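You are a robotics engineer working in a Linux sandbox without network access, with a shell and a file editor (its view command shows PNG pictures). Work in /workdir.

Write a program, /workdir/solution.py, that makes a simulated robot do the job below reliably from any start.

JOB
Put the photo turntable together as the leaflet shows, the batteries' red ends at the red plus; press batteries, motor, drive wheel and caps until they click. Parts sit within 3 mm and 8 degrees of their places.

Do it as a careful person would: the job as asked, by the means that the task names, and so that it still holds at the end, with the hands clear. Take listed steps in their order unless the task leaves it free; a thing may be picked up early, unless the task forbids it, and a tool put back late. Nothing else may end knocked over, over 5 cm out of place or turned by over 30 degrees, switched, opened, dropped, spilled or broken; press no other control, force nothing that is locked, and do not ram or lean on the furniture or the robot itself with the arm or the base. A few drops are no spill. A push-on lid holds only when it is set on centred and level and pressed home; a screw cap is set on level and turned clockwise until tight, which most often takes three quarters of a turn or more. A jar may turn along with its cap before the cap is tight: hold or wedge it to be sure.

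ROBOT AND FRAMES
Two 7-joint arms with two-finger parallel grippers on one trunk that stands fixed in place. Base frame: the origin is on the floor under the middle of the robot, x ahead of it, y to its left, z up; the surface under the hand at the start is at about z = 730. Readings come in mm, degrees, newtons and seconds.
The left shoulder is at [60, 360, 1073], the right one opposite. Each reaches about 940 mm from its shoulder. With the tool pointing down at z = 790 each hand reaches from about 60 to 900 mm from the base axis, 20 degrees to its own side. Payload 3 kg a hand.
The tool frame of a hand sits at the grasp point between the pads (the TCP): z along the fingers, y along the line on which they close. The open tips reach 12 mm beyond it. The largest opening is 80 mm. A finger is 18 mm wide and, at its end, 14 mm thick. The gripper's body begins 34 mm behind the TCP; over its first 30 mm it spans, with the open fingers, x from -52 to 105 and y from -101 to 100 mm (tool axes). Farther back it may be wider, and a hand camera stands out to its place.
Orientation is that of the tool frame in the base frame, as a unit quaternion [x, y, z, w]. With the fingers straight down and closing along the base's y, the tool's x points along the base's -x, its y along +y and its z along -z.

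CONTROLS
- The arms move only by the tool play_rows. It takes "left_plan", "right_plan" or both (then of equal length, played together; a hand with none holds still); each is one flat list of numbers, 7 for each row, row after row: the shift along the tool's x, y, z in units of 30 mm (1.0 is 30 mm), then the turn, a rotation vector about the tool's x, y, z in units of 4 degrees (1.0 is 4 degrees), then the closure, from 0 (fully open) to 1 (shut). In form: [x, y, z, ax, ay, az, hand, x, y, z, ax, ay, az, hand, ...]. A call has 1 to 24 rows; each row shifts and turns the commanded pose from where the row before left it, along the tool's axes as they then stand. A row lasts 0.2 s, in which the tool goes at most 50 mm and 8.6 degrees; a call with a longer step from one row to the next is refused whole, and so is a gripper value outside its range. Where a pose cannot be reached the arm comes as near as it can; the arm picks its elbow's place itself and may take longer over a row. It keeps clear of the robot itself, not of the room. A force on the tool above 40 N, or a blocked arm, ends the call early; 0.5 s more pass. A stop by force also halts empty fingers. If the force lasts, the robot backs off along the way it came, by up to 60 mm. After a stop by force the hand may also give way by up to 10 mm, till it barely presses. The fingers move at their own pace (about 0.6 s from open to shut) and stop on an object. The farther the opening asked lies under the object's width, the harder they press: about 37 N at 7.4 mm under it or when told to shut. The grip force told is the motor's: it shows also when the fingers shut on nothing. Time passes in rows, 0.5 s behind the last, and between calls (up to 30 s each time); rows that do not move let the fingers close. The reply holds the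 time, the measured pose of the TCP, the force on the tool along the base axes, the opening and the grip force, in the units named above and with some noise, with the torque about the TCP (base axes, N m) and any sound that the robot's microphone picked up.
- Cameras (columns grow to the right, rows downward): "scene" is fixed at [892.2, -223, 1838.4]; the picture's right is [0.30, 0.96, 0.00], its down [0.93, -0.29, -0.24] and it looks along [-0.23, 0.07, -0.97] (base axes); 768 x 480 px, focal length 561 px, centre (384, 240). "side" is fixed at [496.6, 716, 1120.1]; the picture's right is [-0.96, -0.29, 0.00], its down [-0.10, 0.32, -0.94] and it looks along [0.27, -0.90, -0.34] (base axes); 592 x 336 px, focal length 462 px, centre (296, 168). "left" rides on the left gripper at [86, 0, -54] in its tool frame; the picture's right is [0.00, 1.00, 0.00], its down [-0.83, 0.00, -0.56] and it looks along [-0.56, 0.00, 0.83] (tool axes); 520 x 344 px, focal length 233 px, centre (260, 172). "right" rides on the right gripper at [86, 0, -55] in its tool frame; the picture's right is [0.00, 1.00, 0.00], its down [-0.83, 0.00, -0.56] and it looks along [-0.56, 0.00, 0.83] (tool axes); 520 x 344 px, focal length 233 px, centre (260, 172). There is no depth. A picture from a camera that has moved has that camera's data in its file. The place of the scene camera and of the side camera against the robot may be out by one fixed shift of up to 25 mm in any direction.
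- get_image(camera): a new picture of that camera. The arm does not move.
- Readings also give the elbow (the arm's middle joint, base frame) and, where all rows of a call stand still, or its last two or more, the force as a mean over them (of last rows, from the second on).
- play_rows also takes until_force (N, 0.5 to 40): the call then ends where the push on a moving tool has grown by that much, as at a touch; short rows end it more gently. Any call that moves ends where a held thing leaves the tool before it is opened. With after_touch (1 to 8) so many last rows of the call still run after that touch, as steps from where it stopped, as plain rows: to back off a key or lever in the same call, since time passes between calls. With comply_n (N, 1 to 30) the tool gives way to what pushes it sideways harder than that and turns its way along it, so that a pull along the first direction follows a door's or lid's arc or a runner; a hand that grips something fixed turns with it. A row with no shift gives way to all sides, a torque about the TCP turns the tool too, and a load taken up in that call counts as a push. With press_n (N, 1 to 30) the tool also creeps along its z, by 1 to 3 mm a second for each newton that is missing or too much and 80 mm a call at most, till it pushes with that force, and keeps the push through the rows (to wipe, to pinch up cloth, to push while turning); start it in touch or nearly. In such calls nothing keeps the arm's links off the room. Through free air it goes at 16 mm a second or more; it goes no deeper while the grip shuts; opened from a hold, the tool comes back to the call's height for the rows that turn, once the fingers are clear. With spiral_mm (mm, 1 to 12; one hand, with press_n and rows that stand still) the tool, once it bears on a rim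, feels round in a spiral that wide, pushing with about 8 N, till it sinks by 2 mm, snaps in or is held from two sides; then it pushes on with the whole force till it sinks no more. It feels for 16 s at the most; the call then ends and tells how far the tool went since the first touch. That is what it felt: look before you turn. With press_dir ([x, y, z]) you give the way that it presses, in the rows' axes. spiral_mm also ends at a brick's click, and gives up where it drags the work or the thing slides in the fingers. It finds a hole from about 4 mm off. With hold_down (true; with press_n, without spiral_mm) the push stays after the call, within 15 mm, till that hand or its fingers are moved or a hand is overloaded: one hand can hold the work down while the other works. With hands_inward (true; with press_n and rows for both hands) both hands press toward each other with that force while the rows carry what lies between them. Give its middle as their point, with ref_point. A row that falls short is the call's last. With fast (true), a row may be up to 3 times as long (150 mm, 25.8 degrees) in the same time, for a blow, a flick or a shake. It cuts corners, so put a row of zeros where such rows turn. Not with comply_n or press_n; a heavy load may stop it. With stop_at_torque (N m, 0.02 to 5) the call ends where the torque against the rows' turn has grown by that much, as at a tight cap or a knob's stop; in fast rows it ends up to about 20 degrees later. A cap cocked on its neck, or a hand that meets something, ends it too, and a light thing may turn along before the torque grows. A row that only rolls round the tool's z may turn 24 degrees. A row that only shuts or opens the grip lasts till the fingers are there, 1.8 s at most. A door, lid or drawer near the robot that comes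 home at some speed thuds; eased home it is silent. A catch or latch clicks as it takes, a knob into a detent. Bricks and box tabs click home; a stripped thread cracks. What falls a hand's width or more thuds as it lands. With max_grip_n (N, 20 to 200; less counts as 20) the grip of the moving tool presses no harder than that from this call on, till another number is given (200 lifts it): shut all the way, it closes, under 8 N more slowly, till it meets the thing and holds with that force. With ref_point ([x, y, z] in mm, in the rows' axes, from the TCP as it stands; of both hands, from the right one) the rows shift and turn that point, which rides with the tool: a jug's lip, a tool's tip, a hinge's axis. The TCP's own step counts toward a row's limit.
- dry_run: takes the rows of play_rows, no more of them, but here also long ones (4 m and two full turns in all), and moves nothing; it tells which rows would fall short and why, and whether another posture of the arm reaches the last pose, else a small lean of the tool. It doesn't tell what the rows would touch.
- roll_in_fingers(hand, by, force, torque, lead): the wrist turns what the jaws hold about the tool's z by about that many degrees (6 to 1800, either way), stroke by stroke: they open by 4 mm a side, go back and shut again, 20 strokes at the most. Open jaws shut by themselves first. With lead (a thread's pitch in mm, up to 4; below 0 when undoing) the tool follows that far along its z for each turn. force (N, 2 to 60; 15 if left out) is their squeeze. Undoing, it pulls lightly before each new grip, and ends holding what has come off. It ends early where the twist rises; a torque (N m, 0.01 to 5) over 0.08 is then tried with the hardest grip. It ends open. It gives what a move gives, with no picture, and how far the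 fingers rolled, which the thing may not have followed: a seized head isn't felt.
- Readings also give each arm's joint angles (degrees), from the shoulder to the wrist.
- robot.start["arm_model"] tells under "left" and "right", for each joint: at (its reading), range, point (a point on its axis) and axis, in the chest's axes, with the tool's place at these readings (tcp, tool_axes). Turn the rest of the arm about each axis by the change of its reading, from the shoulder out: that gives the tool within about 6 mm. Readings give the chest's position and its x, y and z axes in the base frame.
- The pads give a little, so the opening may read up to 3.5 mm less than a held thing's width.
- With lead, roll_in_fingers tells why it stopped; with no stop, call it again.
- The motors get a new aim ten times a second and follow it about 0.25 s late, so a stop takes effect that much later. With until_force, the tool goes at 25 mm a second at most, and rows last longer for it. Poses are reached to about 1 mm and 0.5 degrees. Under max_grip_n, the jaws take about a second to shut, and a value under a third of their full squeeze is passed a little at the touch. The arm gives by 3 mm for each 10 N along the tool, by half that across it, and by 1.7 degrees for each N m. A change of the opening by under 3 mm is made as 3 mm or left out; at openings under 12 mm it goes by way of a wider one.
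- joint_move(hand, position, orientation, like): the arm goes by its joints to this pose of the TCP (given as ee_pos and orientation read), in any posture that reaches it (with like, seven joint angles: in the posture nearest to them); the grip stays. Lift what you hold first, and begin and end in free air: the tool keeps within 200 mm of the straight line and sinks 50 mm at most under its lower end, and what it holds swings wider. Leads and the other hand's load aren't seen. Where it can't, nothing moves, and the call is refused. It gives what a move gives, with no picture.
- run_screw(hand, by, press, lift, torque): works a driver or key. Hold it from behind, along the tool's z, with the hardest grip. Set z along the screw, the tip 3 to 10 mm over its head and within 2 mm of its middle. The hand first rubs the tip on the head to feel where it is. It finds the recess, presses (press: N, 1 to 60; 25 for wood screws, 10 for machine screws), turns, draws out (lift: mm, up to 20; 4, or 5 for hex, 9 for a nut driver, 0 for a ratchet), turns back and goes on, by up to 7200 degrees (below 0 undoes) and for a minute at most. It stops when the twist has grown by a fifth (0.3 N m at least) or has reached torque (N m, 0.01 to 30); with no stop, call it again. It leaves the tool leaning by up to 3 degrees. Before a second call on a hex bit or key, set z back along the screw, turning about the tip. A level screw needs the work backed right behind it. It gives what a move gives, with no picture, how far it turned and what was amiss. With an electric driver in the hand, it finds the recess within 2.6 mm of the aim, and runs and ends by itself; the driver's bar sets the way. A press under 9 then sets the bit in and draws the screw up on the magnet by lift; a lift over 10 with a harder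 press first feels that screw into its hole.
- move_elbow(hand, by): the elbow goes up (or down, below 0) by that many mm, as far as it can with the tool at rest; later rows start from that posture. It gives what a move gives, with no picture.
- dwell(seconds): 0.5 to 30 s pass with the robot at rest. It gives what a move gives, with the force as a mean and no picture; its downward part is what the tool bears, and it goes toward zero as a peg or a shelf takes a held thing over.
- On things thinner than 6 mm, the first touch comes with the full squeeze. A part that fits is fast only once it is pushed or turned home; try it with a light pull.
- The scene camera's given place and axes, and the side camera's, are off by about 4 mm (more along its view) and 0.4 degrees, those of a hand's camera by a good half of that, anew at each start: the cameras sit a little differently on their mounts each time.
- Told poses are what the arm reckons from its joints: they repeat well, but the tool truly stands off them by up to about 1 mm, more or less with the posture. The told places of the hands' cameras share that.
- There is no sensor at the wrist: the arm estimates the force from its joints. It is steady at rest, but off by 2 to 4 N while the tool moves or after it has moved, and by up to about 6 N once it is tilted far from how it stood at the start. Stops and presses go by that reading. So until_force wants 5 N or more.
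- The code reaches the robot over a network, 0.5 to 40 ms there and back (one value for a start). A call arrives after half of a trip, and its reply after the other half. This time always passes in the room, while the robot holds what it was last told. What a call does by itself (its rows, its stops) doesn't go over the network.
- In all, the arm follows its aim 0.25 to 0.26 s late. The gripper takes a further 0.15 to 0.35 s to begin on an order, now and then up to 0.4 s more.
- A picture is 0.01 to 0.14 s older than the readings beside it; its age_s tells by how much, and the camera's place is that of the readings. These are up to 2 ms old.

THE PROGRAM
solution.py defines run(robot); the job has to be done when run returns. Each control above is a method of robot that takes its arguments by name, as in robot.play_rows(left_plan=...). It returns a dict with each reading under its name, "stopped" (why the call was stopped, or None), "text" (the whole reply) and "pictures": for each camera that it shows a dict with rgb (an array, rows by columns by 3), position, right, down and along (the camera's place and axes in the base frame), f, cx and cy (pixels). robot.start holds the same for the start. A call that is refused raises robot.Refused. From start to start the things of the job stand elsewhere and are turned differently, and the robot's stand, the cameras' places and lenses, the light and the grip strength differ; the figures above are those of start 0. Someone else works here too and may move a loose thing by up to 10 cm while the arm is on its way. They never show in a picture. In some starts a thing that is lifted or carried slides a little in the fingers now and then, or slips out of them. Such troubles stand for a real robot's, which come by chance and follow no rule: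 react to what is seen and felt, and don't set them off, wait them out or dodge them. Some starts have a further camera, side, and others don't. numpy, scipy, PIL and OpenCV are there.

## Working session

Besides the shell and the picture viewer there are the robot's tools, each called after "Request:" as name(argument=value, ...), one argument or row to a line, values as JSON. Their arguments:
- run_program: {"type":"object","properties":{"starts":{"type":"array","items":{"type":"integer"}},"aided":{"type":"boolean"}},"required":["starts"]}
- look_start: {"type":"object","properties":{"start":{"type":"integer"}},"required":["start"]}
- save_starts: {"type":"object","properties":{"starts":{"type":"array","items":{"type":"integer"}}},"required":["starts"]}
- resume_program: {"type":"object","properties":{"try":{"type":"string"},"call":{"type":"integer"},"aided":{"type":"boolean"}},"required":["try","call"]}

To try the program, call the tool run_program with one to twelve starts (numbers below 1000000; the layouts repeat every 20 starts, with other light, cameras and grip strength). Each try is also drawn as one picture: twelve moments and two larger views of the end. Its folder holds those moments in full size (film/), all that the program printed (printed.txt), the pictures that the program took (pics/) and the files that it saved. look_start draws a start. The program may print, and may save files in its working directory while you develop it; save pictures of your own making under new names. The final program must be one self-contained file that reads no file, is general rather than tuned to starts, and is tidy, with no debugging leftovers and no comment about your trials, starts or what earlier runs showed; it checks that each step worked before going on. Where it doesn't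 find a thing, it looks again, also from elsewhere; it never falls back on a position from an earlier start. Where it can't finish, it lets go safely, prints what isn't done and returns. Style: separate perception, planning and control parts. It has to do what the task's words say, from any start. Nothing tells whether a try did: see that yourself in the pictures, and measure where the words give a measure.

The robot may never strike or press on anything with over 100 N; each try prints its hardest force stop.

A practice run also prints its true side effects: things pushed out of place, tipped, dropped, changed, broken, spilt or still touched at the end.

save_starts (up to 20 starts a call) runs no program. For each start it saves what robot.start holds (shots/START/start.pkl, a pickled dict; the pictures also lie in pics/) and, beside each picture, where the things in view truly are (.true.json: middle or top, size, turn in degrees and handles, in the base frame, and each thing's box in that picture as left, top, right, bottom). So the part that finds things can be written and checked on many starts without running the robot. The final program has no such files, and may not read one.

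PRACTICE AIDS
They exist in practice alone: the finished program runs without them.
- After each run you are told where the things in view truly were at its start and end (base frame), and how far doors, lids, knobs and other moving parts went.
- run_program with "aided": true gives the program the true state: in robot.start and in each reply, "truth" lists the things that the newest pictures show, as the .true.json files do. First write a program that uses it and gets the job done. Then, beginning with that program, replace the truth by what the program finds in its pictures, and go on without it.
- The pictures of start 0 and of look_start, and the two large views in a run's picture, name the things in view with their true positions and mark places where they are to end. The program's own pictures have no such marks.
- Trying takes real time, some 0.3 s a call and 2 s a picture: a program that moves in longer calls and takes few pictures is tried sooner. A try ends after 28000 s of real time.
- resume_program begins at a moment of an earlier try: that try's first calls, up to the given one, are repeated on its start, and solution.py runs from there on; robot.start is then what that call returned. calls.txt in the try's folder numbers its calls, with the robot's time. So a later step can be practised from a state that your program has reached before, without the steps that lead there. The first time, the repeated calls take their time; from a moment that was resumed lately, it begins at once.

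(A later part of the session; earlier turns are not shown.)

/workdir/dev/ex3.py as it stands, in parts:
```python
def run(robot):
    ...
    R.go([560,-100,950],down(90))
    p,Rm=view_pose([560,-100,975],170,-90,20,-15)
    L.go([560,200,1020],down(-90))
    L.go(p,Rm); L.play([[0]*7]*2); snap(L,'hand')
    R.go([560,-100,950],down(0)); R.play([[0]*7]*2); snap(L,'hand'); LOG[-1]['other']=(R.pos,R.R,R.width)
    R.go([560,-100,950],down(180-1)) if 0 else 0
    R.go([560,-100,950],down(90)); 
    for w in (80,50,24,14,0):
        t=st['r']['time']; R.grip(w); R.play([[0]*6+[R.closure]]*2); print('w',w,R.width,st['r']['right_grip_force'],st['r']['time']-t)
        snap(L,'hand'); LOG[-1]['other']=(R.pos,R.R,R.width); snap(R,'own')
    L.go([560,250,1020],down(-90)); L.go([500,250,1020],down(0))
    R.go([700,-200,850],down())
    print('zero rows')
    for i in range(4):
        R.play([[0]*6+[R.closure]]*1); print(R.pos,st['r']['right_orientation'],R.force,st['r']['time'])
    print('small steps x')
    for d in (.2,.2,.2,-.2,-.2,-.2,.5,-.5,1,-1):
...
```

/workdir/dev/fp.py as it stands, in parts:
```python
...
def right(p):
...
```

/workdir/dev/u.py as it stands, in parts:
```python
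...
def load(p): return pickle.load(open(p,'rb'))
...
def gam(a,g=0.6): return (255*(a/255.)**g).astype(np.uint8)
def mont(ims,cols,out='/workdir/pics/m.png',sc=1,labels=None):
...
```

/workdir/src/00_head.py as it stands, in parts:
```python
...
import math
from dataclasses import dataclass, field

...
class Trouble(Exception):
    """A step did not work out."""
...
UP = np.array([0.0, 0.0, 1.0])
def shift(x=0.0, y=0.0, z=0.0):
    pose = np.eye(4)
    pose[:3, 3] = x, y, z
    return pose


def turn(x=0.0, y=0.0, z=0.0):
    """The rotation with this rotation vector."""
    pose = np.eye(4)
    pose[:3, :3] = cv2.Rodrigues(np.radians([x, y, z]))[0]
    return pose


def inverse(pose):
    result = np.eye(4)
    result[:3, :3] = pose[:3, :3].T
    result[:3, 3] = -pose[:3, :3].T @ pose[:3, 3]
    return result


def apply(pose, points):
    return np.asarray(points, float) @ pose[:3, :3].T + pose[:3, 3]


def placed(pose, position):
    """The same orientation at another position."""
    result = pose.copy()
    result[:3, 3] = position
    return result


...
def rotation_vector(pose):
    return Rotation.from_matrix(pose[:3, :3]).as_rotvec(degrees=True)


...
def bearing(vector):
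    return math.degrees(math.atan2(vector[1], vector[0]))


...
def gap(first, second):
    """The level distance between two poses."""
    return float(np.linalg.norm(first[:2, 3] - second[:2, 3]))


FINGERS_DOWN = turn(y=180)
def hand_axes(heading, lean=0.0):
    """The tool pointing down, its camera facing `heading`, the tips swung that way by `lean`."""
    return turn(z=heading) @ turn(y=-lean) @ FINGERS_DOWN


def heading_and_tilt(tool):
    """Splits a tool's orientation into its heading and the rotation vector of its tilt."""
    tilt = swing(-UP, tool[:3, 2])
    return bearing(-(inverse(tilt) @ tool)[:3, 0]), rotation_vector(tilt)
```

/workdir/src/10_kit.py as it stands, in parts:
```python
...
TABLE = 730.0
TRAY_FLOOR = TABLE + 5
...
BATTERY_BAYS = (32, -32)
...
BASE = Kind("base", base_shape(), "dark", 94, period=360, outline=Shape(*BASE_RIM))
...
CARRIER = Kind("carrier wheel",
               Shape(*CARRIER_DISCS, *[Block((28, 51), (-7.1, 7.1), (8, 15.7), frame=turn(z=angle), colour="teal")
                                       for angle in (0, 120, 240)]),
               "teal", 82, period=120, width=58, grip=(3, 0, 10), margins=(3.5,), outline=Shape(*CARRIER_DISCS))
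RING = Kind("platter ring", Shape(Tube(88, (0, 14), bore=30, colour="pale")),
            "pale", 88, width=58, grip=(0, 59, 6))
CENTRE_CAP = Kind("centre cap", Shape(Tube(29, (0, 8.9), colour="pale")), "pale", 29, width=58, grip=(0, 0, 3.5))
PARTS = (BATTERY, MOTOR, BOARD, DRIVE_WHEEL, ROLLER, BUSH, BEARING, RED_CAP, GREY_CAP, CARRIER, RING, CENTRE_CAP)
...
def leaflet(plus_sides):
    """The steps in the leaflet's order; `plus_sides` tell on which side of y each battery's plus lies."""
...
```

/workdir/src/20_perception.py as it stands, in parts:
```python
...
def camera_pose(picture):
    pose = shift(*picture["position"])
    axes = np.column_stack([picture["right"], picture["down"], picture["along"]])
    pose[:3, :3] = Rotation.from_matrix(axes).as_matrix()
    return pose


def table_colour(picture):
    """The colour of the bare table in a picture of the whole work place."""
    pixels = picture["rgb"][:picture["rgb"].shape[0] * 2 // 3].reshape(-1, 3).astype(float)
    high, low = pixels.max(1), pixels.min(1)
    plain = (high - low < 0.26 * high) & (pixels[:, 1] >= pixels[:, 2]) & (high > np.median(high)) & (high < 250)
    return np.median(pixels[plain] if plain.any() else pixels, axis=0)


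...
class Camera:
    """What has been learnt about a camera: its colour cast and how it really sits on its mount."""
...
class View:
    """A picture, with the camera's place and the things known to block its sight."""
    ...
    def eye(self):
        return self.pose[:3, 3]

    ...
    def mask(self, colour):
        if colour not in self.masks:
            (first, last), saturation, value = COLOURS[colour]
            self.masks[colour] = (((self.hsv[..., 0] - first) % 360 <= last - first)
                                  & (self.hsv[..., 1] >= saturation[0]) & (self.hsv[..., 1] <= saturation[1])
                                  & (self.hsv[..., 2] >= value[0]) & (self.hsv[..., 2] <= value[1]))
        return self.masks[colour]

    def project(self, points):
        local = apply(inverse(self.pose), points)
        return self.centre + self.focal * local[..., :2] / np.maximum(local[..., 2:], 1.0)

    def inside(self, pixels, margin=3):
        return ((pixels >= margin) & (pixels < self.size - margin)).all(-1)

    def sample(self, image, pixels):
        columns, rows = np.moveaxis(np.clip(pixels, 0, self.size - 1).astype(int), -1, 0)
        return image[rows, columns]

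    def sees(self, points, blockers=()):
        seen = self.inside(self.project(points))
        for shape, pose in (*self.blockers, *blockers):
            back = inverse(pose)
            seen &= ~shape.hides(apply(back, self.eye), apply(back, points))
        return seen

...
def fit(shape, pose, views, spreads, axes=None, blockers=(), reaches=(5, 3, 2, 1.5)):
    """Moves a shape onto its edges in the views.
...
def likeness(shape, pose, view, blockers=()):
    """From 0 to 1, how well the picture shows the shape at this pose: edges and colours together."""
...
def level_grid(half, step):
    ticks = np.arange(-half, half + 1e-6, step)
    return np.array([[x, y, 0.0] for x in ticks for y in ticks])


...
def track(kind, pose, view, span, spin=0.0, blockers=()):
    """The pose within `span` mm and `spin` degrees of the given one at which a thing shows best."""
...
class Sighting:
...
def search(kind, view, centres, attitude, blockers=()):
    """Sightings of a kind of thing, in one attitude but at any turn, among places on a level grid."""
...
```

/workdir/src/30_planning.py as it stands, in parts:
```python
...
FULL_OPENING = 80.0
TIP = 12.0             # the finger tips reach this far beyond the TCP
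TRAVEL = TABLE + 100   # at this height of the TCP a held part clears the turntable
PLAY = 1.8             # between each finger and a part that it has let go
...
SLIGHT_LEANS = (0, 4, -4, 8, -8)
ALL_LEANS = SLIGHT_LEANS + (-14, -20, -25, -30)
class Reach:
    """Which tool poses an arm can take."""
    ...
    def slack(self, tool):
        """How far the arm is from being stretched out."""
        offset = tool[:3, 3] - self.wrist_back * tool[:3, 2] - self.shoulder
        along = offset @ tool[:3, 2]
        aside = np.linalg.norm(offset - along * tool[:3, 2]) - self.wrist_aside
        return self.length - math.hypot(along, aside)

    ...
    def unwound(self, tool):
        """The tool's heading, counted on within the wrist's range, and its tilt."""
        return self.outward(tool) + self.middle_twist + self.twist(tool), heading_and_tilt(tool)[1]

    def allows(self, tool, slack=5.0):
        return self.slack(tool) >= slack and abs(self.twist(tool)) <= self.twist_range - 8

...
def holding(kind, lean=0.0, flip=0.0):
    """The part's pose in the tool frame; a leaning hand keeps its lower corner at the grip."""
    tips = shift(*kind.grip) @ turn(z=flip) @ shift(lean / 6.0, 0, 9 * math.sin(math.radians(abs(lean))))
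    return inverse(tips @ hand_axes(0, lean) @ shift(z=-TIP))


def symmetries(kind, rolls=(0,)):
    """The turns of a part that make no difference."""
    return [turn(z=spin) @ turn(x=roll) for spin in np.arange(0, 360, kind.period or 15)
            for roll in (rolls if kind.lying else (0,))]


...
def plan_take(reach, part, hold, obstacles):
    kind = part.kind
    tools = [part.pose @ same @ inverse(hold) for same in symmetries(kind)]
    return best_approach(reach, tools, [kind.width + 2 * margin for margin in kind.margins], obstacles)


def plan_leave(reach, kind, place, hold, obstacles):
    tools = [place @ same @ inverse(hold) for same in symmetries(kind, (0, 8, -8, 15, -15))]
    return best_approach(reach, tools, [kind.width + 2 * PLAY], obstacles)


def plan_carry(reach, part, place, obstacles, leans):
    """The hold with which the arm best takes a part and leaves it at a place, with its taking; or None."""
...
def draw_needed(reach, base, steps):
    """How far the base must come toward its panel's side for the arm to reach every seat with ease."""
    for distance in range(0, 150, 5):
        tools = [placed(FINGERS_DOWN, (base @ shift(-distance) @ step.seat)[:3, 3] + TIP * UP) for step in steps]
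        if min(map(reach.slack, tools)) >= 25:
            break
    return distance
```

```bash
cd /workdir; cat >> src/20_perception.py <<'EOF'


LEVEL = 0.01        # a spread that holds an angle fixed
WORTH_A_LOOK = 0.3  # likeness from afar
CONVINCING = 0.4    # likeness from close by


def refine(kind, pose, views, blockers=(), height=3.0):
    """The pose of a thing that lies about here; broad things may lie a little aslant."""
    tilt = 3.0 if kind in (RING, CARRIER) else LEVEL
    spreads = (4, 4, height, tilt, tilt, 8 if kind.period else LEVEL)
    return fit(kind.shape, pose, views, spreads, blockers=blockers, reaches=(4, 3, 2, 1.5))


def places_in_view(view, height, step=2.5):
    """A level grid of the places that a view shows well."""
    centres = level_grid(340, step) + (view.eye[0] + 120, view.eye[1], height)
    pixels = view.project(centres)
    steep = np.linalg.norm((centres - view.eye)[:, :2], axis=1) < 1.6 * (view.eye[2] - height)
    return centres[view.inside(pixels) & steep]


class Bench:
    """What is known of the work place: the base, the parts built in, and the loose parts."""

    def __init__(self):
        self.base = None
        self.built = []
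        self.loose = []

    def turntable(self):
        """The base and the parts on it, as (shape, pose)."""
        return [(BASE.shape, self.base)] + [(step.kind.shape, self.base @ step.seat) for step in self.built]

    def obstacles(self, but=None):
        return self.turntable() + [(part.kind.shape, part.pose) for part in self.loose if part is not but]

    def best(self, kind):
        return max((part for part in self.loose if part.kind is kind), key=lambda part: part.likeness, default=None)

    def forget(self, part):
        self.loose = [other for other in self.loose if other is not part]

    def on_base(self, pose):
        x, y, _ = apply(inverse(self.base), pose[:3, 3])
        return math.hypot(x, y) < BASE.radius or (-135 < x < 0 and abs(y) < 42)

    def note(self, sightings):
        """Adds sightings; where two claim one place, the more convincing one stays."""
        kept = []
        for part in sorted(self.loose + sightings, key=lambda part: -part.likeness):
            if part.likeness >= WORTH_A_LOOK and all(
                    gap(part.pose, other.pose) > 0.95 * max(part.kind.radius, other.kind.radius) for other in kept):
                kept.append(part)
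        self.loose = kept

    def scan(self, view, kinds):
        """Notes the loose parts of these kinds that a view shows."""
        centres = places_in_view(view, TRAY_FLOOR)
        self.note([part for kind in kinds for part in search(kind, view, centres, shift(z=kind.rest))
                   if not self.on_base(part.pose)])

    def find_base(self, view):
        sightings = search(BASE, view, places_in_view(view, TABLE), np.eye(4))
        best = max(sightings, key=lambda sighting: sighting.likeness, default=None)
        if best is None or best.likeness < WORTH_A_LOOK:
            return False
        self.base = placed(best.pose, (*best.pose[:2, 3], TABLE))
        return True

    def follow_base(self, view, blockers=(), span=6.0):
        """Brings the base's pose up to date; False if the view does not show it about where it was."""
        blockers = [*blockers, *self.turntable()[1:]]
        pose = track(BASE, self.base, view, span, span / 2, blockers)
        pose = fit(BASE.shape, pose, [view], (3, 3, 0.3, LEVEL, LEVEL, 3), blockers=blockers, reaches=(3, 2, 1.5, 1.5))
        score = likeness(BASE.shape, pose, view, blockers)
        log('base', pose[:3, 3], bearing(pose[:3, 0]), score)  # DEV
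        if score >= WORTH_A_LOOK:
            self.base = placed(pose, (*pose[:2, 3], TABLE))
        return score >= WORTH_A_LOOK

    def plus_sides(self, views):
        """For each battery bay, the side of the base's y on which the red plus is."""
        def redness(x, side):
            marks = apply(self.base @ shift(x, 8 * side, 12), level_grid(4, 1.0))
            return sum(view.sample(view.mask("red"), view.project(marks))[view.sees(marks)].sum() for view in views)
        return [max((-1, 1), key=lambda side: redness(x, side)) for x in BATTERY_BAYS]


def bare_places(view, step=5.0):
    """Places on the bare table or tray: their positions, and how far the bare patch reaches round each."""
    strong = np.linalg.norm(view.directions, axis=2) > 0.3
    table = view.mask("pale") & (np.abs(view.hsv[..., 2] - 1.0) < 0.45)
    grid = level_grid(300, step) + (view.eye[0] + 120, view.eye[1], TABLE)
    count = round(math.sqrt(len(grid)))
    positions, reaches = [], []
    for surface, height in ((table, TABLE), (view.mask("pink"), TRAY_FLOOR)):
        grid[:, 2] = height
        bare = cv2.erode((surface & ~strong).astype(np.uint8), np.ones((2, 2)))
        cells = (view.sample(bare, view.project(grid)) & view.sees(grid)).reshape(count, count).astype(np.uint8)
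        reach = step * cv2.distanceTransform(np.pad(cells, 1), cv2.DIST_L2, 5)[1:-1, 1:-1].ravel()
        positions.append(grid[reach > 0])
        reaches.append(reach[reach > 0])
    return np.vstack(positions), np.concatenate(reaches)
EOF
cat > src/40_control.py <<'EOF'
# ----------------------------------------------------------------------------
# Control
# ----------------------------------------------------------------------------

MOST_ROWS = 24


class Arm:
    """One arm with its gripper and hand camera."""

    def __init__(self, robot, side):
        self.robot, self.side = robot, side
        self.reply = robot.start
        self.aim = self.pose
        self.closure = 0.0
        self.reach = Reach(robot.start, side)
        self.mount = inverse(self.pose) @ camera_pose(robot.start["pictures"][side])
        self.camera = Camera()
        self.load = None   # the part in the fingers
        self.hold = None   # its pose in the tool frame
        self.heard = ""

    @property
    def pose(self):
        pose = shift(*self.reply[self.side + "_ee_pos"])
        pose[:3, :3] = Rotation.from_quat(self.reply[self.side + "_orientation"]).as_matrix()
        return pose

    @property
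    def opening(self):
        return self.reply[self.side + "_gripper_width"]

    @property
    def force(self):
        return np.array(self.reply[self.side + "_force"], float)

    def picture(self):
        return self.robot.get_image(camera=self.side)["pictures"][self.side]

    def look(self):
        """A view from the hand's camera, taken at rest."""
        picture = self.picture()
        return View(picture, self.camera, camera_pose(picture) @ inverse(self.mount), self.opening)

    def set_opening(self, opening):
        self.closure = 1.0 - min(opening, FULL_OPENING) / FULL_OPENING
        self.play([self.aim])

    def move(self, *waypoints, stride=35.0, rest=1, **options):
        """Goes through the waypoints in straight lines; False if the robot stopped early."""
        poses = []
        for target in waypoints:
            poses += self.line(poses[-1] if poses else self.aim, target, stride)
        poses += poses[-1:] * rest
        return all(self.play(poses[first:first + MOST_ROWS], **options) for first in range(0, len(poses), MOST_ROWS))

    def travel(self, target):
        """Goes up, over and down to a pose in free air."""
        height = max(TRAVEL, min(self.aim[2, 3], target[2, 3]))
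        corners = [placed(pose, (*pose[:2, 3], height)) for pose in (self.aim, target) if pose[2, 3] < height - 1]
        if not self.move(*corners, target):
            raise Trouble("the " + self.side + " arm was stopped on its way: " + self.reply["stopped"])
        self.follow_reading(0.5)

    def line(self, start, end, stride):
        """Poses from start to end; the wrist turns the way that its range allows."""
        (heading0, tilt0), (heading1, tilt1) = self.reach.unwound(start), self.reach.unwound(end)
        length = np.linalg.norm(end[:3, 3] - start[:3, 3])
        angle = abs(heading1 - heading0) + np.linalg.norm(tilt1 - tilt0)
        count = max(1, math.ceil(length / stride), math.ceil(angle / 8.0))
        return [placed(turn(*tilt0 + (tilt1 - tilt0) * t) @ hand_axes(heading0 + (heading1 - heading0) * t),
                       start[:3, 3] + (end[:3, 3] - start[:3, 3]) * t)
                for t in np.arange(1, count + 1) / count]

    def play(self, poses, **options):
        rows, previous = [], self.aim
        for pose in poses:
            step = inverse(previous) @ pose
            rows += [*step[:3, 3] / 30.0, *rotation_vector(step) / 4.0, self.closure]
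            previous = pose
        self.reply = self.robot.play_rows(**{self.side + "_plan": [float(v) for v in rows]}, **options)
        self.heard += self.reply["text"]
        stopped = self.reply["stopped"] is not None
        self.aim = self.pose if stopped or "press_n" in options else previous
        return not stopped

    def follow_reading(self, share):
        """Rows start from the commanded pose, which is not told; in free air the readings scatter round it."""
        error = inverse(self.aim) @ self.pose
        if np.linalg.norm(error[:3, 3]) > 4.0:
            share = 1.0
        self.aim = self.aim @ shift(*share * error[:3, 3]) @ turn(*share * rotation_vector(error))

    def home_in(self, target, tolerance=0.25, tries=5):
        """Comes to a pose in free air, correcting by the readings until they agree with it."""
        for _ in range(tries):
            self.follow_reading(1.0)
            log('   home_in', self.pose[:3, 3] - target[:3, 3], rotation_vector(self.pose @ inverse(target)))  # DEV
            if gap(self.aim, target) < tolerance and abs(self.aim[2, 3] - target[2, 3]) < 1.0 and _ > 0:
                break
            self.move(target, stride=12.0, rest=0)
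EOF
cat > src/50_job.py <<'EOF'


PARKING = {"left": (520, 430, 980), "right": (520, -480, 980)}
SURVEY = (("right", (670, -220, 975)), ("right", (670, -480, 975)), ("left", (670, 150, 975)))
CALIBRATION_VIEWS = ((0, 0, 0), (-90, 0, 0), (0, 18, 25), (90, 0, 0), (180, -25, 0), (180, 0, 0))


def above(pose, height):
    return shift(z=height) @ pose


def overhead(pose):
    return placed(pose, (*pose[:2, 3], TRAVEL))


class Builder:
    """Carries out the leaflet's steps."""

    def __init__(self, robot):
        self.arms = {side: Arm(robot, side) for side in ("left", "right")}
        self.left, self.right = self.arms.values()
        self.bench = Bench()
        self.steps = leaflet((-1, -1))

    def take_turn(self, arm):
        """Clears the work place for one arm."""
        self.park(self.left if arm is self.right else self.right)

    def park(self, arm):
        place = placed(FINGERS_DOWN, PARKING[arm.side])
        if gap(arm.aim, place) > 10:
            arm.travel(place)

    # Getting ready

    def survey(self):
        for side, position in SURVEY:
            arm = self.arms[side]
            self.take_turn(arm)
            arm.travel(placed(FINGERS_DOWN, position))
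            if position[1] > -400:
                arm.camera.white = table_colour(arm.picture())
            view = arm.look()
            if self.bench.base is None and not self.bench.find_base(view):
                raise Trouble("the base was not found")
            self.bench.scan(view, PARTS)
        log('survey', [(p.kind.name, round(p.likeness, 2)) for p in self.bench.loose])  # DEV

    def relocate_base(self):
        """Looks at the base from above, and from higher up if it is not where it was."""
        arm = self.right
        self.take_turn(arm)
        for height in (TRAVEL + 40, TRAVEL + 150):
            arm.travel(placed(FINGERS_DOWN, (self.bench.base[0, 3] - 50, self.bench.base[1, 3], height)))
            view = arm.look()
            if self.bench.follow_base(view, span=12) or self.bench.find_base(view):
                return
        raise Trouble("the base was not found")

    def draw_base_near(self):
        """Hooks the base by its rim and draws it into the right arm's reach."""
        arm, bench = self.right, self.bench
        for _ in range(4):
            self.relocate_base()
            distance = draw_needed(arm.reach, bench.base, self.steps)
            if distance <= 10:
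                return
            hook = bench.base @ shift(-70, 0, 17 + TIP) @ FINGERS_DOWN
            arm.set_opening(0)
            arm.travel(above(hook, 25))
            before = bench.base
            if not bench.follow_base(arm.look()) or gap(before, bench.base) > 4:
                continue
            if arm.move(hook, until_force=10):
                arm.move(hook @ shift(distance + 9), stride=6, until_force=15)
                arm.move(arm.aim @ shift(-4))
                bench.base = before @ shift(-distance)
        raise Trouble("the base could not be drawn near")

    def calibrate(self):
        arm, bench = self.right, self.bench
        arm.set_opening(FULL_OPENING)
        for _ in range(3):
            views = []
            for heading, lean, height in CALIBRATION_VIEWS:
                arm.travel(placed(hand_axes(heading, lean), (*bench.base[:2, 3], TRAVEL + height)))
                views.append(arm.look())
            arm.camera.error = np.eye(4)
            base = calibrate(arm.camera, BASE.shape, bench.base, views, (10, 10, 0.2, LEVEL, LEVEL, 5))
            scores = [likeness(BASE.shape, base, view) for view in views]
            log('calibrated', base[:3, 3], arm.camera.error[:3, 3], rotation_vector(arm.camera.error), scores)  # DEV
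            if min(scores) >= WORTH_A_LOOK:
                bench.base = base
                self.steps = leaflet(bench.plus_sides(views))
                return
            self.relocate_base()
        raise Trouble("the base was not seen well")

    # Taking a part

    def observe(self, arm, part, views, span):
        """Looks at a loose part again and brings its pose up to date."""
        views.append(arm.look())
        blockers = self.bench.obstacles(but=part)
        pose = track(part.kind, part.pose, views[-1], span, span, blockers)
        pose = refine(part.kind, pose, views, blockers)
        score = likeness(part.kind.shape, pose, views[-1], blockers)
        log('observe', part.kind.name, pose[:3, 3], rotation_vector(pose), score)  # DEV
        if score < CONVINCING:
            self.bench.forget(part)
            raise Trouble("the " + part.kind.name + " is not where it was")
        part.pose, part.likeness = pose, score

    def take(self, arm, part, place, leans):
        """Picks a part up in such a way that it can be left at this place."""
        kind, views = part.kind, []
        self.take_turn(arm)
        plan = plan_carry(arm.reach, part, place, self.bench.obstacles(but=part), leans)
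        if plan is None:
            raise Trouble("the " + kind.name + " is out of reach")
        hold, approach = plan
        arm.set_opening(approach.opening)
        arm.travel(overhead(approach.tool))
        self.observe(arm, part, views, 10)
        approach = plan_take(arm.reach, part, hold, self.bench.obstacles(but=part))
        if approach is None:
            raise Trouble("the " + kind.name + " is out of reach")
        grasp = inverse(part.pose) @ approach.tool
        log('take', heading_and_tilt(approach.tool), approach.opening, approach.cost)  # DEV
        arm.travel(above(approach.tool, 22))
        self.observe(arm, part, views, 0)
        arm.home_in(above(part.pose @ grasp, 16), 0.4, 3)
        if not arm.move(part.pose @ grasp, stride=8, until_force=10):
            raise Trouble("the fingers met something beside the " + kind.name)
        log('   at grasp', arm.pose[:3, 3] - (part.pose @ grasp)[:3, 3])  # DEV
        hold = inverse(arm.pose) @ part.pose
        arm.set_opening(0)
        log('closed', arm.opening, arm.reply[arm.side + '_grip_force'])  # DEV
        if abs(arm.opening - kind.width) > 4:
            arm.set_opening(approach.opening)
            raise Trouble("the fingers did not close on the " + kind.name)
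        centring = apply(hold, kind.grip)[1]
        arm.load, arm.hold = part, shift(y=-centring) @ hold
        self.bench.forget(part)
        arm.move(above(arm.aim, 15), stride=8, rest=0)

    def check_hold(self, arm, view):
        kind = arm.load.kind
        pose = fit(kind.shape, view.tool @ arm.hold, [view], (1, 0.5, 0.3, 0.5, 1, 0.5 if kind.period else LEVEL),
                   axes=view.tool, reaches=(4, 3, 2, 1.5))
        hold = inverse(view.tool) @ pose
        log('hold', hold[:3, 3] - arm.hold[:3, 3], rotation_vector(hold @ inverse(arm.hold)), likeness(kind.shape, pose, view))  # DEV
        arm.hold = hold

    def let_go(self, arm):
        arm.set_opening(arm.load.kind.width + 2 * PLAY)
        arm.load = None
        arm.move(above(arm.aim, 25), stride=8)
        arm.follow_reading(1.0)

    # Bringing a part into the right arm's reach

    def bring_near(self, part, step):
        kind, bench = part.kind, self.bench
        seat = bench.base @ step.seat
        arm = max(self.arms.values(), key=lambda arm: arm.reach.slack(placed(FINGERS_DOWN, part.pose[:3, 3])))
        self.take_turn(arm)
        arm.set_opening(FULL_OPENING)
        arm.travel(placed(FINGERS_DOWN, (620, 0, 980)))
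        spot = choose_spot(part, seat, arm.reach, self.right.reach, bare_places(arm.look()), bench)
        log('spot', spot[:3, 3], rotation_vector(spot))  # DEV
        self.take(arm, part, spot, ALL_LEANS)
        approach = plan_leave(arm.reach, kind, spot, arm.hold, bench.obstacles(), rolls=(0,))
        arm.travel(above(approach.tool, 12))
        self.check_hold(arm, arm.look())
        arm.move(above(approach.tool, -2), stride=3, until_force=6)
        part.pose = arm.pose @ arm.hold
        log('set down', part.pose[:3, 3], arm.force, arm.reply['stopped'])  # DEV
        self.let_go(arm)
        bench.loose.append(part)

    # Building a part in

    def insert(self, step):
        arm, bench, kind = self.right, self.bench, step.kind
        approach = plan_leave(arm.reach, kind, above(bench.base @ step.seat, step.release), arm.hold, bench.turntable())
        wanted = inverse(bench.base) @ above(approach.tool, -step.release) @ arm.hold
        log('leave', heading_and_tilt(approach.tool), approach.cost)  # DEV

        def seated():
            return bench.base @ wanted @ inverse(arm.hold)

        arm.travel(above(seated(), step.entry + 8))
        view = arm.look()
        self.check_hold(arm, view)
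        if not bench.follow_base(view, [(kind.shape, view.tool @ arm.hold)]):
            raise Trouble("the base is not where it was")
        arm.home_in(above(seated(), step.entry + 2.5))
        arm.heard = ""
        arm.move(above(seated(), step.release - (1 if step.clicks else 0)), stride=2, until_force=8, rest=0)
        log('down', arm.pose[:3, 3] - seated()[:3, 3], arm.force, arm.reply['stopped'], 'click' in arm.heard)  # DEV
        if step.clicks and kind is not CENTRE_CAP:
            for push in (12, 20, 28):
                arm.move(arm.aim, rest=6, press_n=push, press_dir=list(-arm.aim[2, :3]))
                log('press', push, arm.pose[:3, 3] - seated()[:3, 3], arm.force, arm.reply['stopped'], arm.reply['text'][-150:])  # DEV
                if "click" in arm.heard:
                    break
        self.let_go(arm)
        view = arm.look()
        bench.follow_base(view, [(kind.shape, bench.base @ wanted)])
        pose = refine(kind, bench.base @ wanted, [view], bench.turntable(), 0.5)
        log('placed', (inverse(bench.base) @ pose)[:3, 3] - step.seat[:3, 3], likeness(kind.shape, pose, view, bench.turntable()))  # DEV
        bench.built.append(replace(step, seat=wanted))

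    def build_in(self, step):
        bench = self.bench
        part = bench.best(step.kind)
        seat = above(bench.base @ step.seat, step.release)
        if plan_carry(self.right.reach, part, seat, bench.obstacles(but=part), SLIGHT_LEANS) is None:
            self.bring_near(part, step)
        self.take(self.right, part, seat, SLIGHT_LEANS)
        self.insert(step)

    def build(self):
        self.survey()
        self.draw_base_near()
        self.calibrate()
        for step in self.steps:
            checkpoint(self)  # DEV
            self.build_in(step)


def run(robot):
    Builder(robot).build()
EOF
python3 - <<'EOF'
p='/workdir/src/30_planning.py'; s=open(p).read()
s=s.replace('''def plan_leave(reach, kind, place, hold, obstacles):
    tools = [place @ same @ inverse(hold) for same in symmetries(kind, (0, 8, -8, 15, -15))]''','''def plan_leave(reach, kind, place, hold, obstacles, rolls=(0, 8, -8, 15, -15)):
    tools = [place @ same @ inverse(hold) for same in symmetries(kind, rolls)]''')
s+='''

def choose_spot(part, seat, carrier, builder, bare, bench):
    """A bare place where one arm can leave a part for the building arm."""
    kind, (positions, reaches) = part.kind, bare
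    obstacles = bench.obstacles(but=part)
    nearest = min(pose[0, 3] for _, pose in obstacles)
    merit = (np.minimum(reaches, kind.radius + 15) - 0.03 * np.linalg.norm(positions - part.pose[:3, 3], axis=1)
             - np.maximum(0.0, nearest - 30 - positions[:, 0]))
    rim = np.array([turn(z=angle)[:3, 0] * kind.radius * share for angle in range(0, 360, 8) for share in (0.5, 1)])
    tried = []
    for position in positions[np.argsort(-merit)]:
        spot = shift(*position) @ shift(z=kind.rest)
        if len(tried) > 200 or any(gap(spot, other) < 12 for other in tried):
            continue
        tried.append(spot)
        if any(shape.distance(apply(inverse(pose) @ spot, rim + 4 * UP)) < 10 for shape, pose in obstacles):
            continue
        for spin in (0, 180) if kind.period == 360 else (0,):
            place = spot @ turn(z=spin)
            take = plan_take(builder, Sighting(kind, place, 1.0), holding(kind), obstacles)
            if (take and take.cost < 4 and builder.slack(take.tool) > 20
                    and plan_carry(carrier, part, place, obstacles, ALL_LEANS)):
                return place
    raise Trouble("there is no free place for the " + kind.name)
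'''
open(p,'w').write(s)
p='/workdir/src/00_head.py'; s=open(p).read()
s=s.replace('import dataclass, field','import dataclass, field, replace')
open(p,'w').write(s)
EOF
cat > dev/tail.py <<'EOF'


# ---- dev tail
import pickle, os, time as _time, traceback
def _f(a):
    if isinstance(a, np.ndarray): return '[' + ' '.join(f'{v:.2f}' for v in a.ravel()) + ']'
    if isinstance(a, (float, np.floating)): return f'{a:.2f}'
    if isinstance(a, (tuple, list)): return '(' + ' '.join(_f(v) for v in a) + ')'
    return str(a)
class _Proxy:
    def __init__(s, robot): s.r = robot; s.start = robot.start; s.Refused = robot.Refused; s.n = 0; s.truth = None; s.t = 0
    def __getattr__(s, name):
        def call(**k):
            s.n += 1
            r = getattr(s.r, name)(**k)
            s.truth = r.get('truth') or s.truth; s.t = r.get('time', s.t)
            if name == 'get_image': _PICS.append((s.n, k['camera'], r.get('truth')))
            if name != 'get_image' and (r.get('stopped') or 'ound' in r['text']) and VERBOSE: log('   !', r.get('stopped'), '|', r['text'][-160:].replace('\n', ' / '))
            return r
        return call
_PICS = []
_P = None
def log(*a): print(f'{_P.n if _P else 0:4d}', *map(_f, a), flush=True)
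KINDS = {k.name: k for k in PARTS}
def _state(b):
    return dict(base=b.bench.base, built=[(s.kind.name, s.seat) for s in b.bench.built],
                loose=[(p.kind.name, p.pose, p.likeness) for p in b.bench.loose],
                cams={k: (a.camera.white, a.camera.error, a.mount, a.closure) for k, a in b.arms.items()},
                start={k: v for k, v in b.right.robot.start.items() if k != 'truth'} if not RESUME else None, n=_P.n)
_STATES = {}
def checkpoint(b):
    k = len(b.bench.built); _STATES[k] = _state(b); _STATES[k]['start'] = None
    log('=== step', k, b.steps[k].kind.name, 't', _P.t)
    pickle.dump(_STATES, open('states.pkl', 'wb'))
    if k >= STOP_AT: raise SystemExit
def run(robot):
    global _P
    _P = _Proxy(robot)
    try:
        if RESUME:
            st = pickle.load(open(f'/workdir/runs/{RESUME[0]}/states.pkl', 'rb'))[RESUME[1]]
            first = pickle.load(open('/workdir/shots/0/start.pkl', 'rb')); now = robot.start
            _P.start = first; _P.n = st['n']
            b = Builder(_P)
            r = robot.dwell(seconds=0.5); _P.n += 1
            for k, a in b.arms.items():
                a.camera.white, a.camera.error, a.mount, a.closure = st['cams'][k]; a.reply = r; a.aim = a.pose
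            b.bench.base = st['base']; b.bench.loose = [Sighting(KINDS[n], p, l) for n, p, l in st['loose']]
            b.bench.built = [replace(s, seat=seat) for s, (n, seat) in zip(b.steps, st['built'])]
            b.survey = b.draw_base_near = b.calibrate = lambda: None
            steps = b.steps
            for step in steps[len(b.bench.built):]:
                checkpoint(b); b.build_in(step)
        else:
            b = Builder(_P); b.build()
    except SystemExit: pass
    except Exception: print(traceback.format_exc()[-1500:])
    log('end t', _P.t)
EOF
cat > dev/build.sh <<'EOF'
#!/bin/bash
# build.sh final | build.sh dev [STOP_AT] [RESUME_RUN RESUME_STEP]
cd /workdir
if [ "$1" = final ]; then
  (cat src/00_head.py; for f in src/10_kit.py src/20_perception.py src/30_planning.py src/40_control.py; do echo; cat $f; [ $f != src/40_control.py ] && echo; done; cat src/50_job.py) | grep -v '# DEV$' | cat -s > /tmp/s.py
  python3 dev/tidy.py
else
  R=None; [ -n "$3" ] && R="('$3',$4)"
  (cat src/*.py dev/tail.py; echo "STOP_AT=${2:-99}; RESUME=$R; VERBOSE=${VERBOSE:-1}") > solution.py
fi
python3 -c "import ast;ast.parse(open('/workdir/solution.py').read())"
EOF
chmod +x dev/build.sh; dev/build.sh dev 3
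```

```text
(no output)
```

Request:
run_program(
  starts=[20],
)

```text
start 20: the program ran to its end; ended at 124 s after 83 calls; force stops 0; side effects: none; picture: runs/008_start20/film.png
truly, at the start (base frame, mm): turntable base middle [791.0, -207.0, 759.0], turned -91.0 degrees; roller middle [669.0, -355.0, 747.0], turned -90.0 degrees; roller middle [669.0, -407.0, 747.0], turned -90.0 degrees; roller middle [669.0, -459.0, 747.0], turned -90.0 degrees; roller middle [669.0, -511.0, 747.0], turned -90.0 degrees; roller middle [669.0, -563.0, 747.0], turned -90.0 degrees; roller middle [669.0, -615.0, 747.0], turned -90.0 degrees; circuit board middle [691.0, 55.0, 742.0], turned -91.0 degrees; brass bush middle [740.0, -360.0, 746.0], turned -90.0 degrees; thrust bearing middle [740.0, -425.0, 744.0], turned -90.0 degrees; carrier wheel middle [805.0, -553.0, 745.0], turned -90.0 degrees; platter ring middle [826.0, 163.0, 749.0], turned -91.0 degrees; battery middle [692.0, 210.0, 742.0], turned -91.0 degrees; battery middle [691.0, 130.0, 742.0], turned -91.0 degrees; motor middle [805.0, -360.0, 748.0], turned -90.0 degrees; drive wheel middle [817.0, -431.0, 739.0], turned 5.0 degrees
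truly, at the end (base frame, mm): turntable base middle [730.0, -209.0, 759.0], turned -93.0 degrees; roller middle [669.0, -355.0, 747.0], turned -90.0 degrees; roller middle [669.0, -407.0, 747.0], turned -90.0 degrees; roller middle [669.0, -459.0, 747.0], turned -90.0 degrees; roller middle [669.0, -511.0, 747.0], turned -90.0 degrees; roller middle [669.0, -563.0, 747.0], turned -90.0 degrees; roller middle [669.0, -615.0, 747.0], turned -90.0 degrees; circuit board middle [693.0, 55.0, 742.0], turned -91.0 degrees; brass bush middle [740.0, -360.0, 746.0], turned -90.0 degrees; thrust bearing middle [740.0, -425.0, 744.0], turned -90.0 degrees; carrier wheel middle [805.0, -553.0, 745.0], turned -90.0 degrees; platter ring middle [828.0, 162.0, 749.0], turned -91.0 degrees; battery middle [586.0, -48.0, 737.0], turned -59.0 degrees; battery middle [783.0, -212.0, 754.0], turned -94.0 degrees; motor middle [805.0, -360.0, 748.0], turned -90.0 degrees; drive wheel middle [817.0, -431.0, 739.0], turned 5.0 degrees
: [-0.4, 0.1, 1073.0]
chest axes: [[1.0, 0.0, 0.0003], [0.0, 1.0, 0.0], [-0.0003, 0.0, 1.0]]
heard: snap
  55 press 20 [1.63 0.39 0.04] [-3.90 0.90 20.00] None out the tool's z of: [200.0, -140.0]
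chest position: [-0.3, 0.2, 1073.0]
chest axes: [[1.0, 0.0, 0.0006], [0.0, 1.0, -0.0001], [-0.0006, 0.0001, 1.0]]
  56 press 28 [2.03 0.49 -0.06] [-7.50 -0.20 27.60] None out the tool's z of: [200.0, -140.0]
chest position: [-0.5, 0.2, 1073.0]
chest axes: [[1.0, 0.0, 0.0009], [0.0, 1.0, -0.0001], [-0.0009, 0.0001, 1.0]]
  59 base [751.74 -210.70 729.48] -3.07 0.40
  59 placed [-0.67 -0.30 0.72] 0.68
  59 === step 1 battery t 86.20
  63 spot [636.10 -105.50 737.20] [0.00 0.00 0.00]
  66 observe battery [694.95 209.46 745.33] [-0.00 -0.00 -91.00] 0.70
  66 take (-91.00 [-0.00 -0.00 0.00]) 26 2.07
  68 observe battery [695.07 209.92 746.41] [-0.00 -0.00 -90.98] 0.65
  68    home_in [-0.17 -0.42 4.99] [0.24 -0.25 -0.15]
  69    home_in [-0.07 -0.22 -0.21] [-0.08 0.24 0.33]
  70    at grasp [0.03 -0.12 0.29]
  71 closed 12.90 36.40
  74 hold [0.06 0.14 0.01] [-0.00 -0.00 -0.00] 0.07
  75    ! stopped in row 5 (left hand): the force on the tool changed by as much as was asked; the commanded pose now lies on the row's line, as far along as the tool got | stopped in row 5 (left hand): the force on the tool changed by as much as was asked; the commanded pose now lies on the row's line, as far along as the tool got
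  75 set down [635.64 -105.13 741.10] [-1.00 1.20 2.00] stopped in row 5 (left hand): the force on the tool changed by as much as was asked; the commanded pose now lies on the row's line, as far along as the tool got
  81 observe battery [638.23 -104.63 735.40] [-0.10 -0.15 -0.28] 0.74
  81 take (-0.28 [-0.10 -0.15 0.00]) 26 1.23
  83 observe battery [638.60 -104.64 734.67] [-0.10 -0.15 -0.28] 0.00
Traceback (most recent call last):
  File "solution.py", line 1333, in run
    b = Builder(_P); b.build()
                     ~~~~~~~^^
  File "solution.py", line 1274, in build
    self.build_in(step)
    ~~~~~~~~~~~~~^^^^^^
  File "solution.py", line 1265, in build_in
    self.take(self.right, part, seat, SLIGHT_LEANS)
    ~~~~~~~~~^^^^^^^^^^^^^^^^^^^^^^^^^^^^^^^^^^^^^^
  File "solution.py", line 1175, in take
    self.observe(arm, part, views, 0)
    ~~~~~~~~~~~~^^^^^^^^^^^^^^^^^^^^^
  File "solution.py", line 1155, in observe
    raise Trouble("the " + part.kind.name + " is not where it was")
<run_path>.Trouble: the battery is not where it was

  83 end t 123.50
```

```bash
cd /workdir; cut -c1-260 runs/008_start20/printed.txt | head -60; wc -l solution.py src/*; ls runs/008_start20 runs/008_start20/pics | tr '\n' ' '; sed -n 50,60p runs/008_start20/calls.txt | cut -c1-200
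```

```text
  10 survey ((red cap 0.90) (centre cap 0.89) (grey cap 0.88) (drive wheel 0.82) (platter ring 0.82) (brass bush 0.72) (thrust bearing 0.69) (thrust bearing 0.69) (motor 0.68) (battery 0.66) (grey cap 0.66) (centre cap 0.64) (drive wheel 0.62) (circuit board 0
  13 base [811.49 -209.91 730.60] -0.89 0.55
  16 base [811.96 -209.43 730.90] -0.97 0.58
  21 base [748.17 -210.96 730.50] -2.52 0.53
  34 calibrated [749.47 -209.92 729.39] [1.26 -0.98 2.15] [-0.41 -0.07 0.15] (0.59 0.58 0.55 0.58 0.56 0.58)
  34 === step 0 battery t 55.40
  37 observe battery [691.93 128.14 742.52] [-0.00 -0.00 -89.18] 0.57
  37 take (90.82 [4.00 0.06 0.00]) 26 3.44
  39 observe battery [691.35 128.49 741.85] [-0.00 -0.00 -90.57] 0.65
  39    home_in [0.95 0.18 7.35] [0.05 0.12 1.63]
  40    home_in [-0.25 -0.52 0.45] [0.05 -0.61 -0.51]
  41    home_in [-0.45 -0.12 -0.55] [0.21 0.18 0.09]
  43    at grasp [-0.05 -0.32 -0.35]
  44 closed 12.90 35.20
  45 leave (86.79 [4.22 15.06 0.00]) 10.44
  47 hold [-1.56 0.09 -0.08] [-0.02 -0.57 -0.35] 0.48
  47 base [749.65 -210.00 729.47] -2.75 0.41
  47    home_in [1.03 1.29 6.04] [0.35 0.16 0.33]
  48    home_in [0.53 0.79 0.84] [-0.06 -0.23 0.37]
  49    home_in [-0.37 -0.01 -1.16] [0.46 0.18 -0.09]
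  50    home_in [-0.67 -0.21 -0.26] [-0.37 0.20 -0.15]
  51    home_in [0.83 -0.21 0.54] [0.03 -0.22 -0.13]
  53    ! stopped in row 7 (right hand): the force on the tool changed by as much as was asked; the commanded pose now lies on the row's line, as far along as the tool got | topped in row 7 (right hand): the force on the tool changed by as much as was asked; t
  53 down [-0.17 -0.01 2.64] [1.60 1.70 -1.20] stopped in row 7 (right hand): the force on the tool changed by as much as was asked; the commanded pose now lies on the row's line, as far along as the tool got False
  54 press 12 [0.43 0.19 0.34] [0.40 0.30 11.30] None he tool's z of: [200.0, -140.0]
chest position: [-0.4, 0.1, 1073.0]
chest axes: [[1.0, 0.0, 0.0003], [0.0, 1.0, 0.0], [-0.0003, 0.0, 1.0]]
heard: snap
  55 press 20 [1.63 0.39 0.04] [-3.90 0.90 20.00] None out the tool's z of: [200.0, -140.0]
chest position: [-0.3, 0.2, 1073.0]
chest axes: [[1.0, 0.0, 0.0006], [0.0, 1.0, -0.0001], [-0.0006, 0.0001, 1.0]]
  56 press 28 [2.03 0.49 -0.06] [-7.50 -0.20 27.60] None out the tool's z of: [200.0, -140.0]
chest position: [-0.5, 0.2, 1073.0]
chest axes: [[1.0, 0.0, 0.0009], [0.0, 1.0, -0.0001], [-0.0009, 0.0001, 1.0]]
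  59 base [751.74 -210.70 729.48] -3.07 0.40
  59 placed [-0.67 -0.30 0.72] 0.68
  59 === step 1 battery t 86.20
  63 spot [636.10 -105.50 737.20] [0.00 0.00 0.00]
  66 observe battery [694.95 209.46 745.33] [-0.00 -0.00 -91.00] 0.70
  66 take (-91.00 [-0.00 -0.00 0.00]) 26 2.07
  68 observe battery [695.07 209.92 746.41] [-0.00 -0.00 -90.98] 0.65
  68    home_in [-0.17 -0.42 4.99] [0.24 -0.25 -0.15]
  69    home_in [-0.07 -0.22 -0.21] [-0.08 0.24 0.33]
  70    at grasp [0.03 -0.12 0.29]
  71 closed 12.90 36.40
  74 hold [0.06 0.14 0.01] [-0.00 -0.00 -0.00] 0.07
  75    ! stopped in row 5 (left hand): the force on the tool changed by as much as was asked; the commanded pose now lies on the row's line, as far along as the tool got | stopped in row 5 (left hand): the force on the tool changed by as much as was asked; th
  75 set down [635.64 -105.13 741.10] [-1.00 1.20 2.00] stopped in row 5 (left hand): the force on the tool changed by as much as was asked; the commanded pose now lies on the row's line, as far along as the tool got
  81 observe battery [638.23 -104.63 735.40] [-0.10 -0.15 -0.28] 0.74
  81 take (-0.28 [-0.10 -0.15 0.00]) 26 1.23
  83 observe battery [638.60 -104.64 734.67] [-0.10 -0.15 -0.28] 0.00
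Traceback (most recent call last):
  File "solution.py", line 1333, in run
    b = Builder(_P); b.build()
                     ~~~~~~~^^
  File "solution.py", line 1274, in build
    self.build_in(step)
    ~~~~~~~~~~~~~^^^^^^
  File "solution.py", line 1265, in build_in
    self.take(self.right, part, seat, SLIGHT_LEANS)
runs/008_start20: calls.txt film film.png pics printed.txt solution.py states.pkl  runs/008_start20/pics: 000_left.json 000_left.png 000_right.json 000_right.png 000_scene.json 000_scene.png 000_side.json 000_side.png 004_right.json 004_right.png 005_right.json 005_right.png 008_right.json 008_right.png 012_left.json 012_left.png 013_left.json 013_left.png 017_right.json 017_right.png 020_right.json 020_right.png 026_right.json 026_right.png 030_right.json 030_right.png 032_right.json 032_right.png 035_right.json 035_right.png 037_right.json 037_right.png 040_right.json 040_right.png 042_right.json 042_right.png 046_right.json 046_right.png 048_right.json 048_right.png 057_right.json 057_right.png 072_right.json 072_right.png 077_left.json 077_left.png 081_left.json 081_left.png 083_left.json 083_left.png 091_left.json 091_left.png 099_right.json 099_right.png 101_right.json 101_right.png 50 73.6 s play_rows
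51 74.3 s play_rows
52 75.0 s play_rows
53 77.1 s play_rows
54 79.0 s play_rows
55 80.9 s play_rows
56 82.8 s play_rows
57 84.7 s play_rows
58 86.2 s play_rows
59 86.2 s get_image
60 90.2 s play_rows
```

```bash
cd /workdir; cat > dev/pm.py <<'EOF'
import sys; sys.path.insert(0,'/workdir/dev')
from u import *
import glob
# pm.py RUN cols idx... (idx: k-th picture taken by the program; negative from the end)
fs=[f for f in sorted(glob.glob(f'/workdir/runs/{sys.argv[1]}/pics/*.png'),key=lambda f:int(f.split('/')[-1].split('_')[0])) if '/000_' not in f]
sel=[fs[int(i)] for i in sys.argv[3:]]
mont([gam(np.array(Image.open(f).convert('RGB')),0.75) for f in sel],int(sys.argv[2]),labels=[f.split('/')[-1][:-4] for f in sel])
EOF
python3 dev/pm.py 008_start20 3 -8 -7 -6 -3 -2 -1
(cat src/00_head.py src/10_kit.py src/20_perception.py src/30_planning.py src/40_control.py; cat <<'EOF'
def log(*a): pass
def run(robot):
    a=Arm(robot,'right'); f=lambda v:'['+' '.join(f'{x:5.2f}' for x in v)+']'
    def show(tag,T,n=3):
        out=[f(a.pose[:3,3]-T[:3,3])]
        for i in range(n):
            a.reply=robot.dwell(seconds=0.5 if i<2 else 1.5); out.append(f(a.pose[:3,3]-T[:3,3]))
        print(tag,*out,f(rotation_vector(a.pose@inverse(T))))
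    T=placed(hand_axes(90),(740,-240,830)); a.move(T); show('arrive',T,5)
    for k in range(2):
        T=shift(z=-20)@T; a.move(T,stride=10); show('down20',T)
    for d in ((1,0,0),(0,1,0),(-1,0,0),(0,-1,0),(.4,0,0),(0,.4,0),(0,0,-3),(0,0,-3),(0,0,-3)):
        T=shift(*d)@T; a.move(T,rest=0); show(str(d),T)
    for h in (90,30,-30,-90):
      for st in (10,2):
        U=placed(hand_axes(h),(760,-200,830)); a.move(U); out=[]
        for z in (800,790,786,782,778):
            T=placed(U,(760,-200,z)); a.move(T,stride=st,rest=0); out.append(f(a.pose[:3,3]-T[:3,3]))
        print('h',h,st,*out)
EOF
) > solution.py
```

```text
(no output)
```

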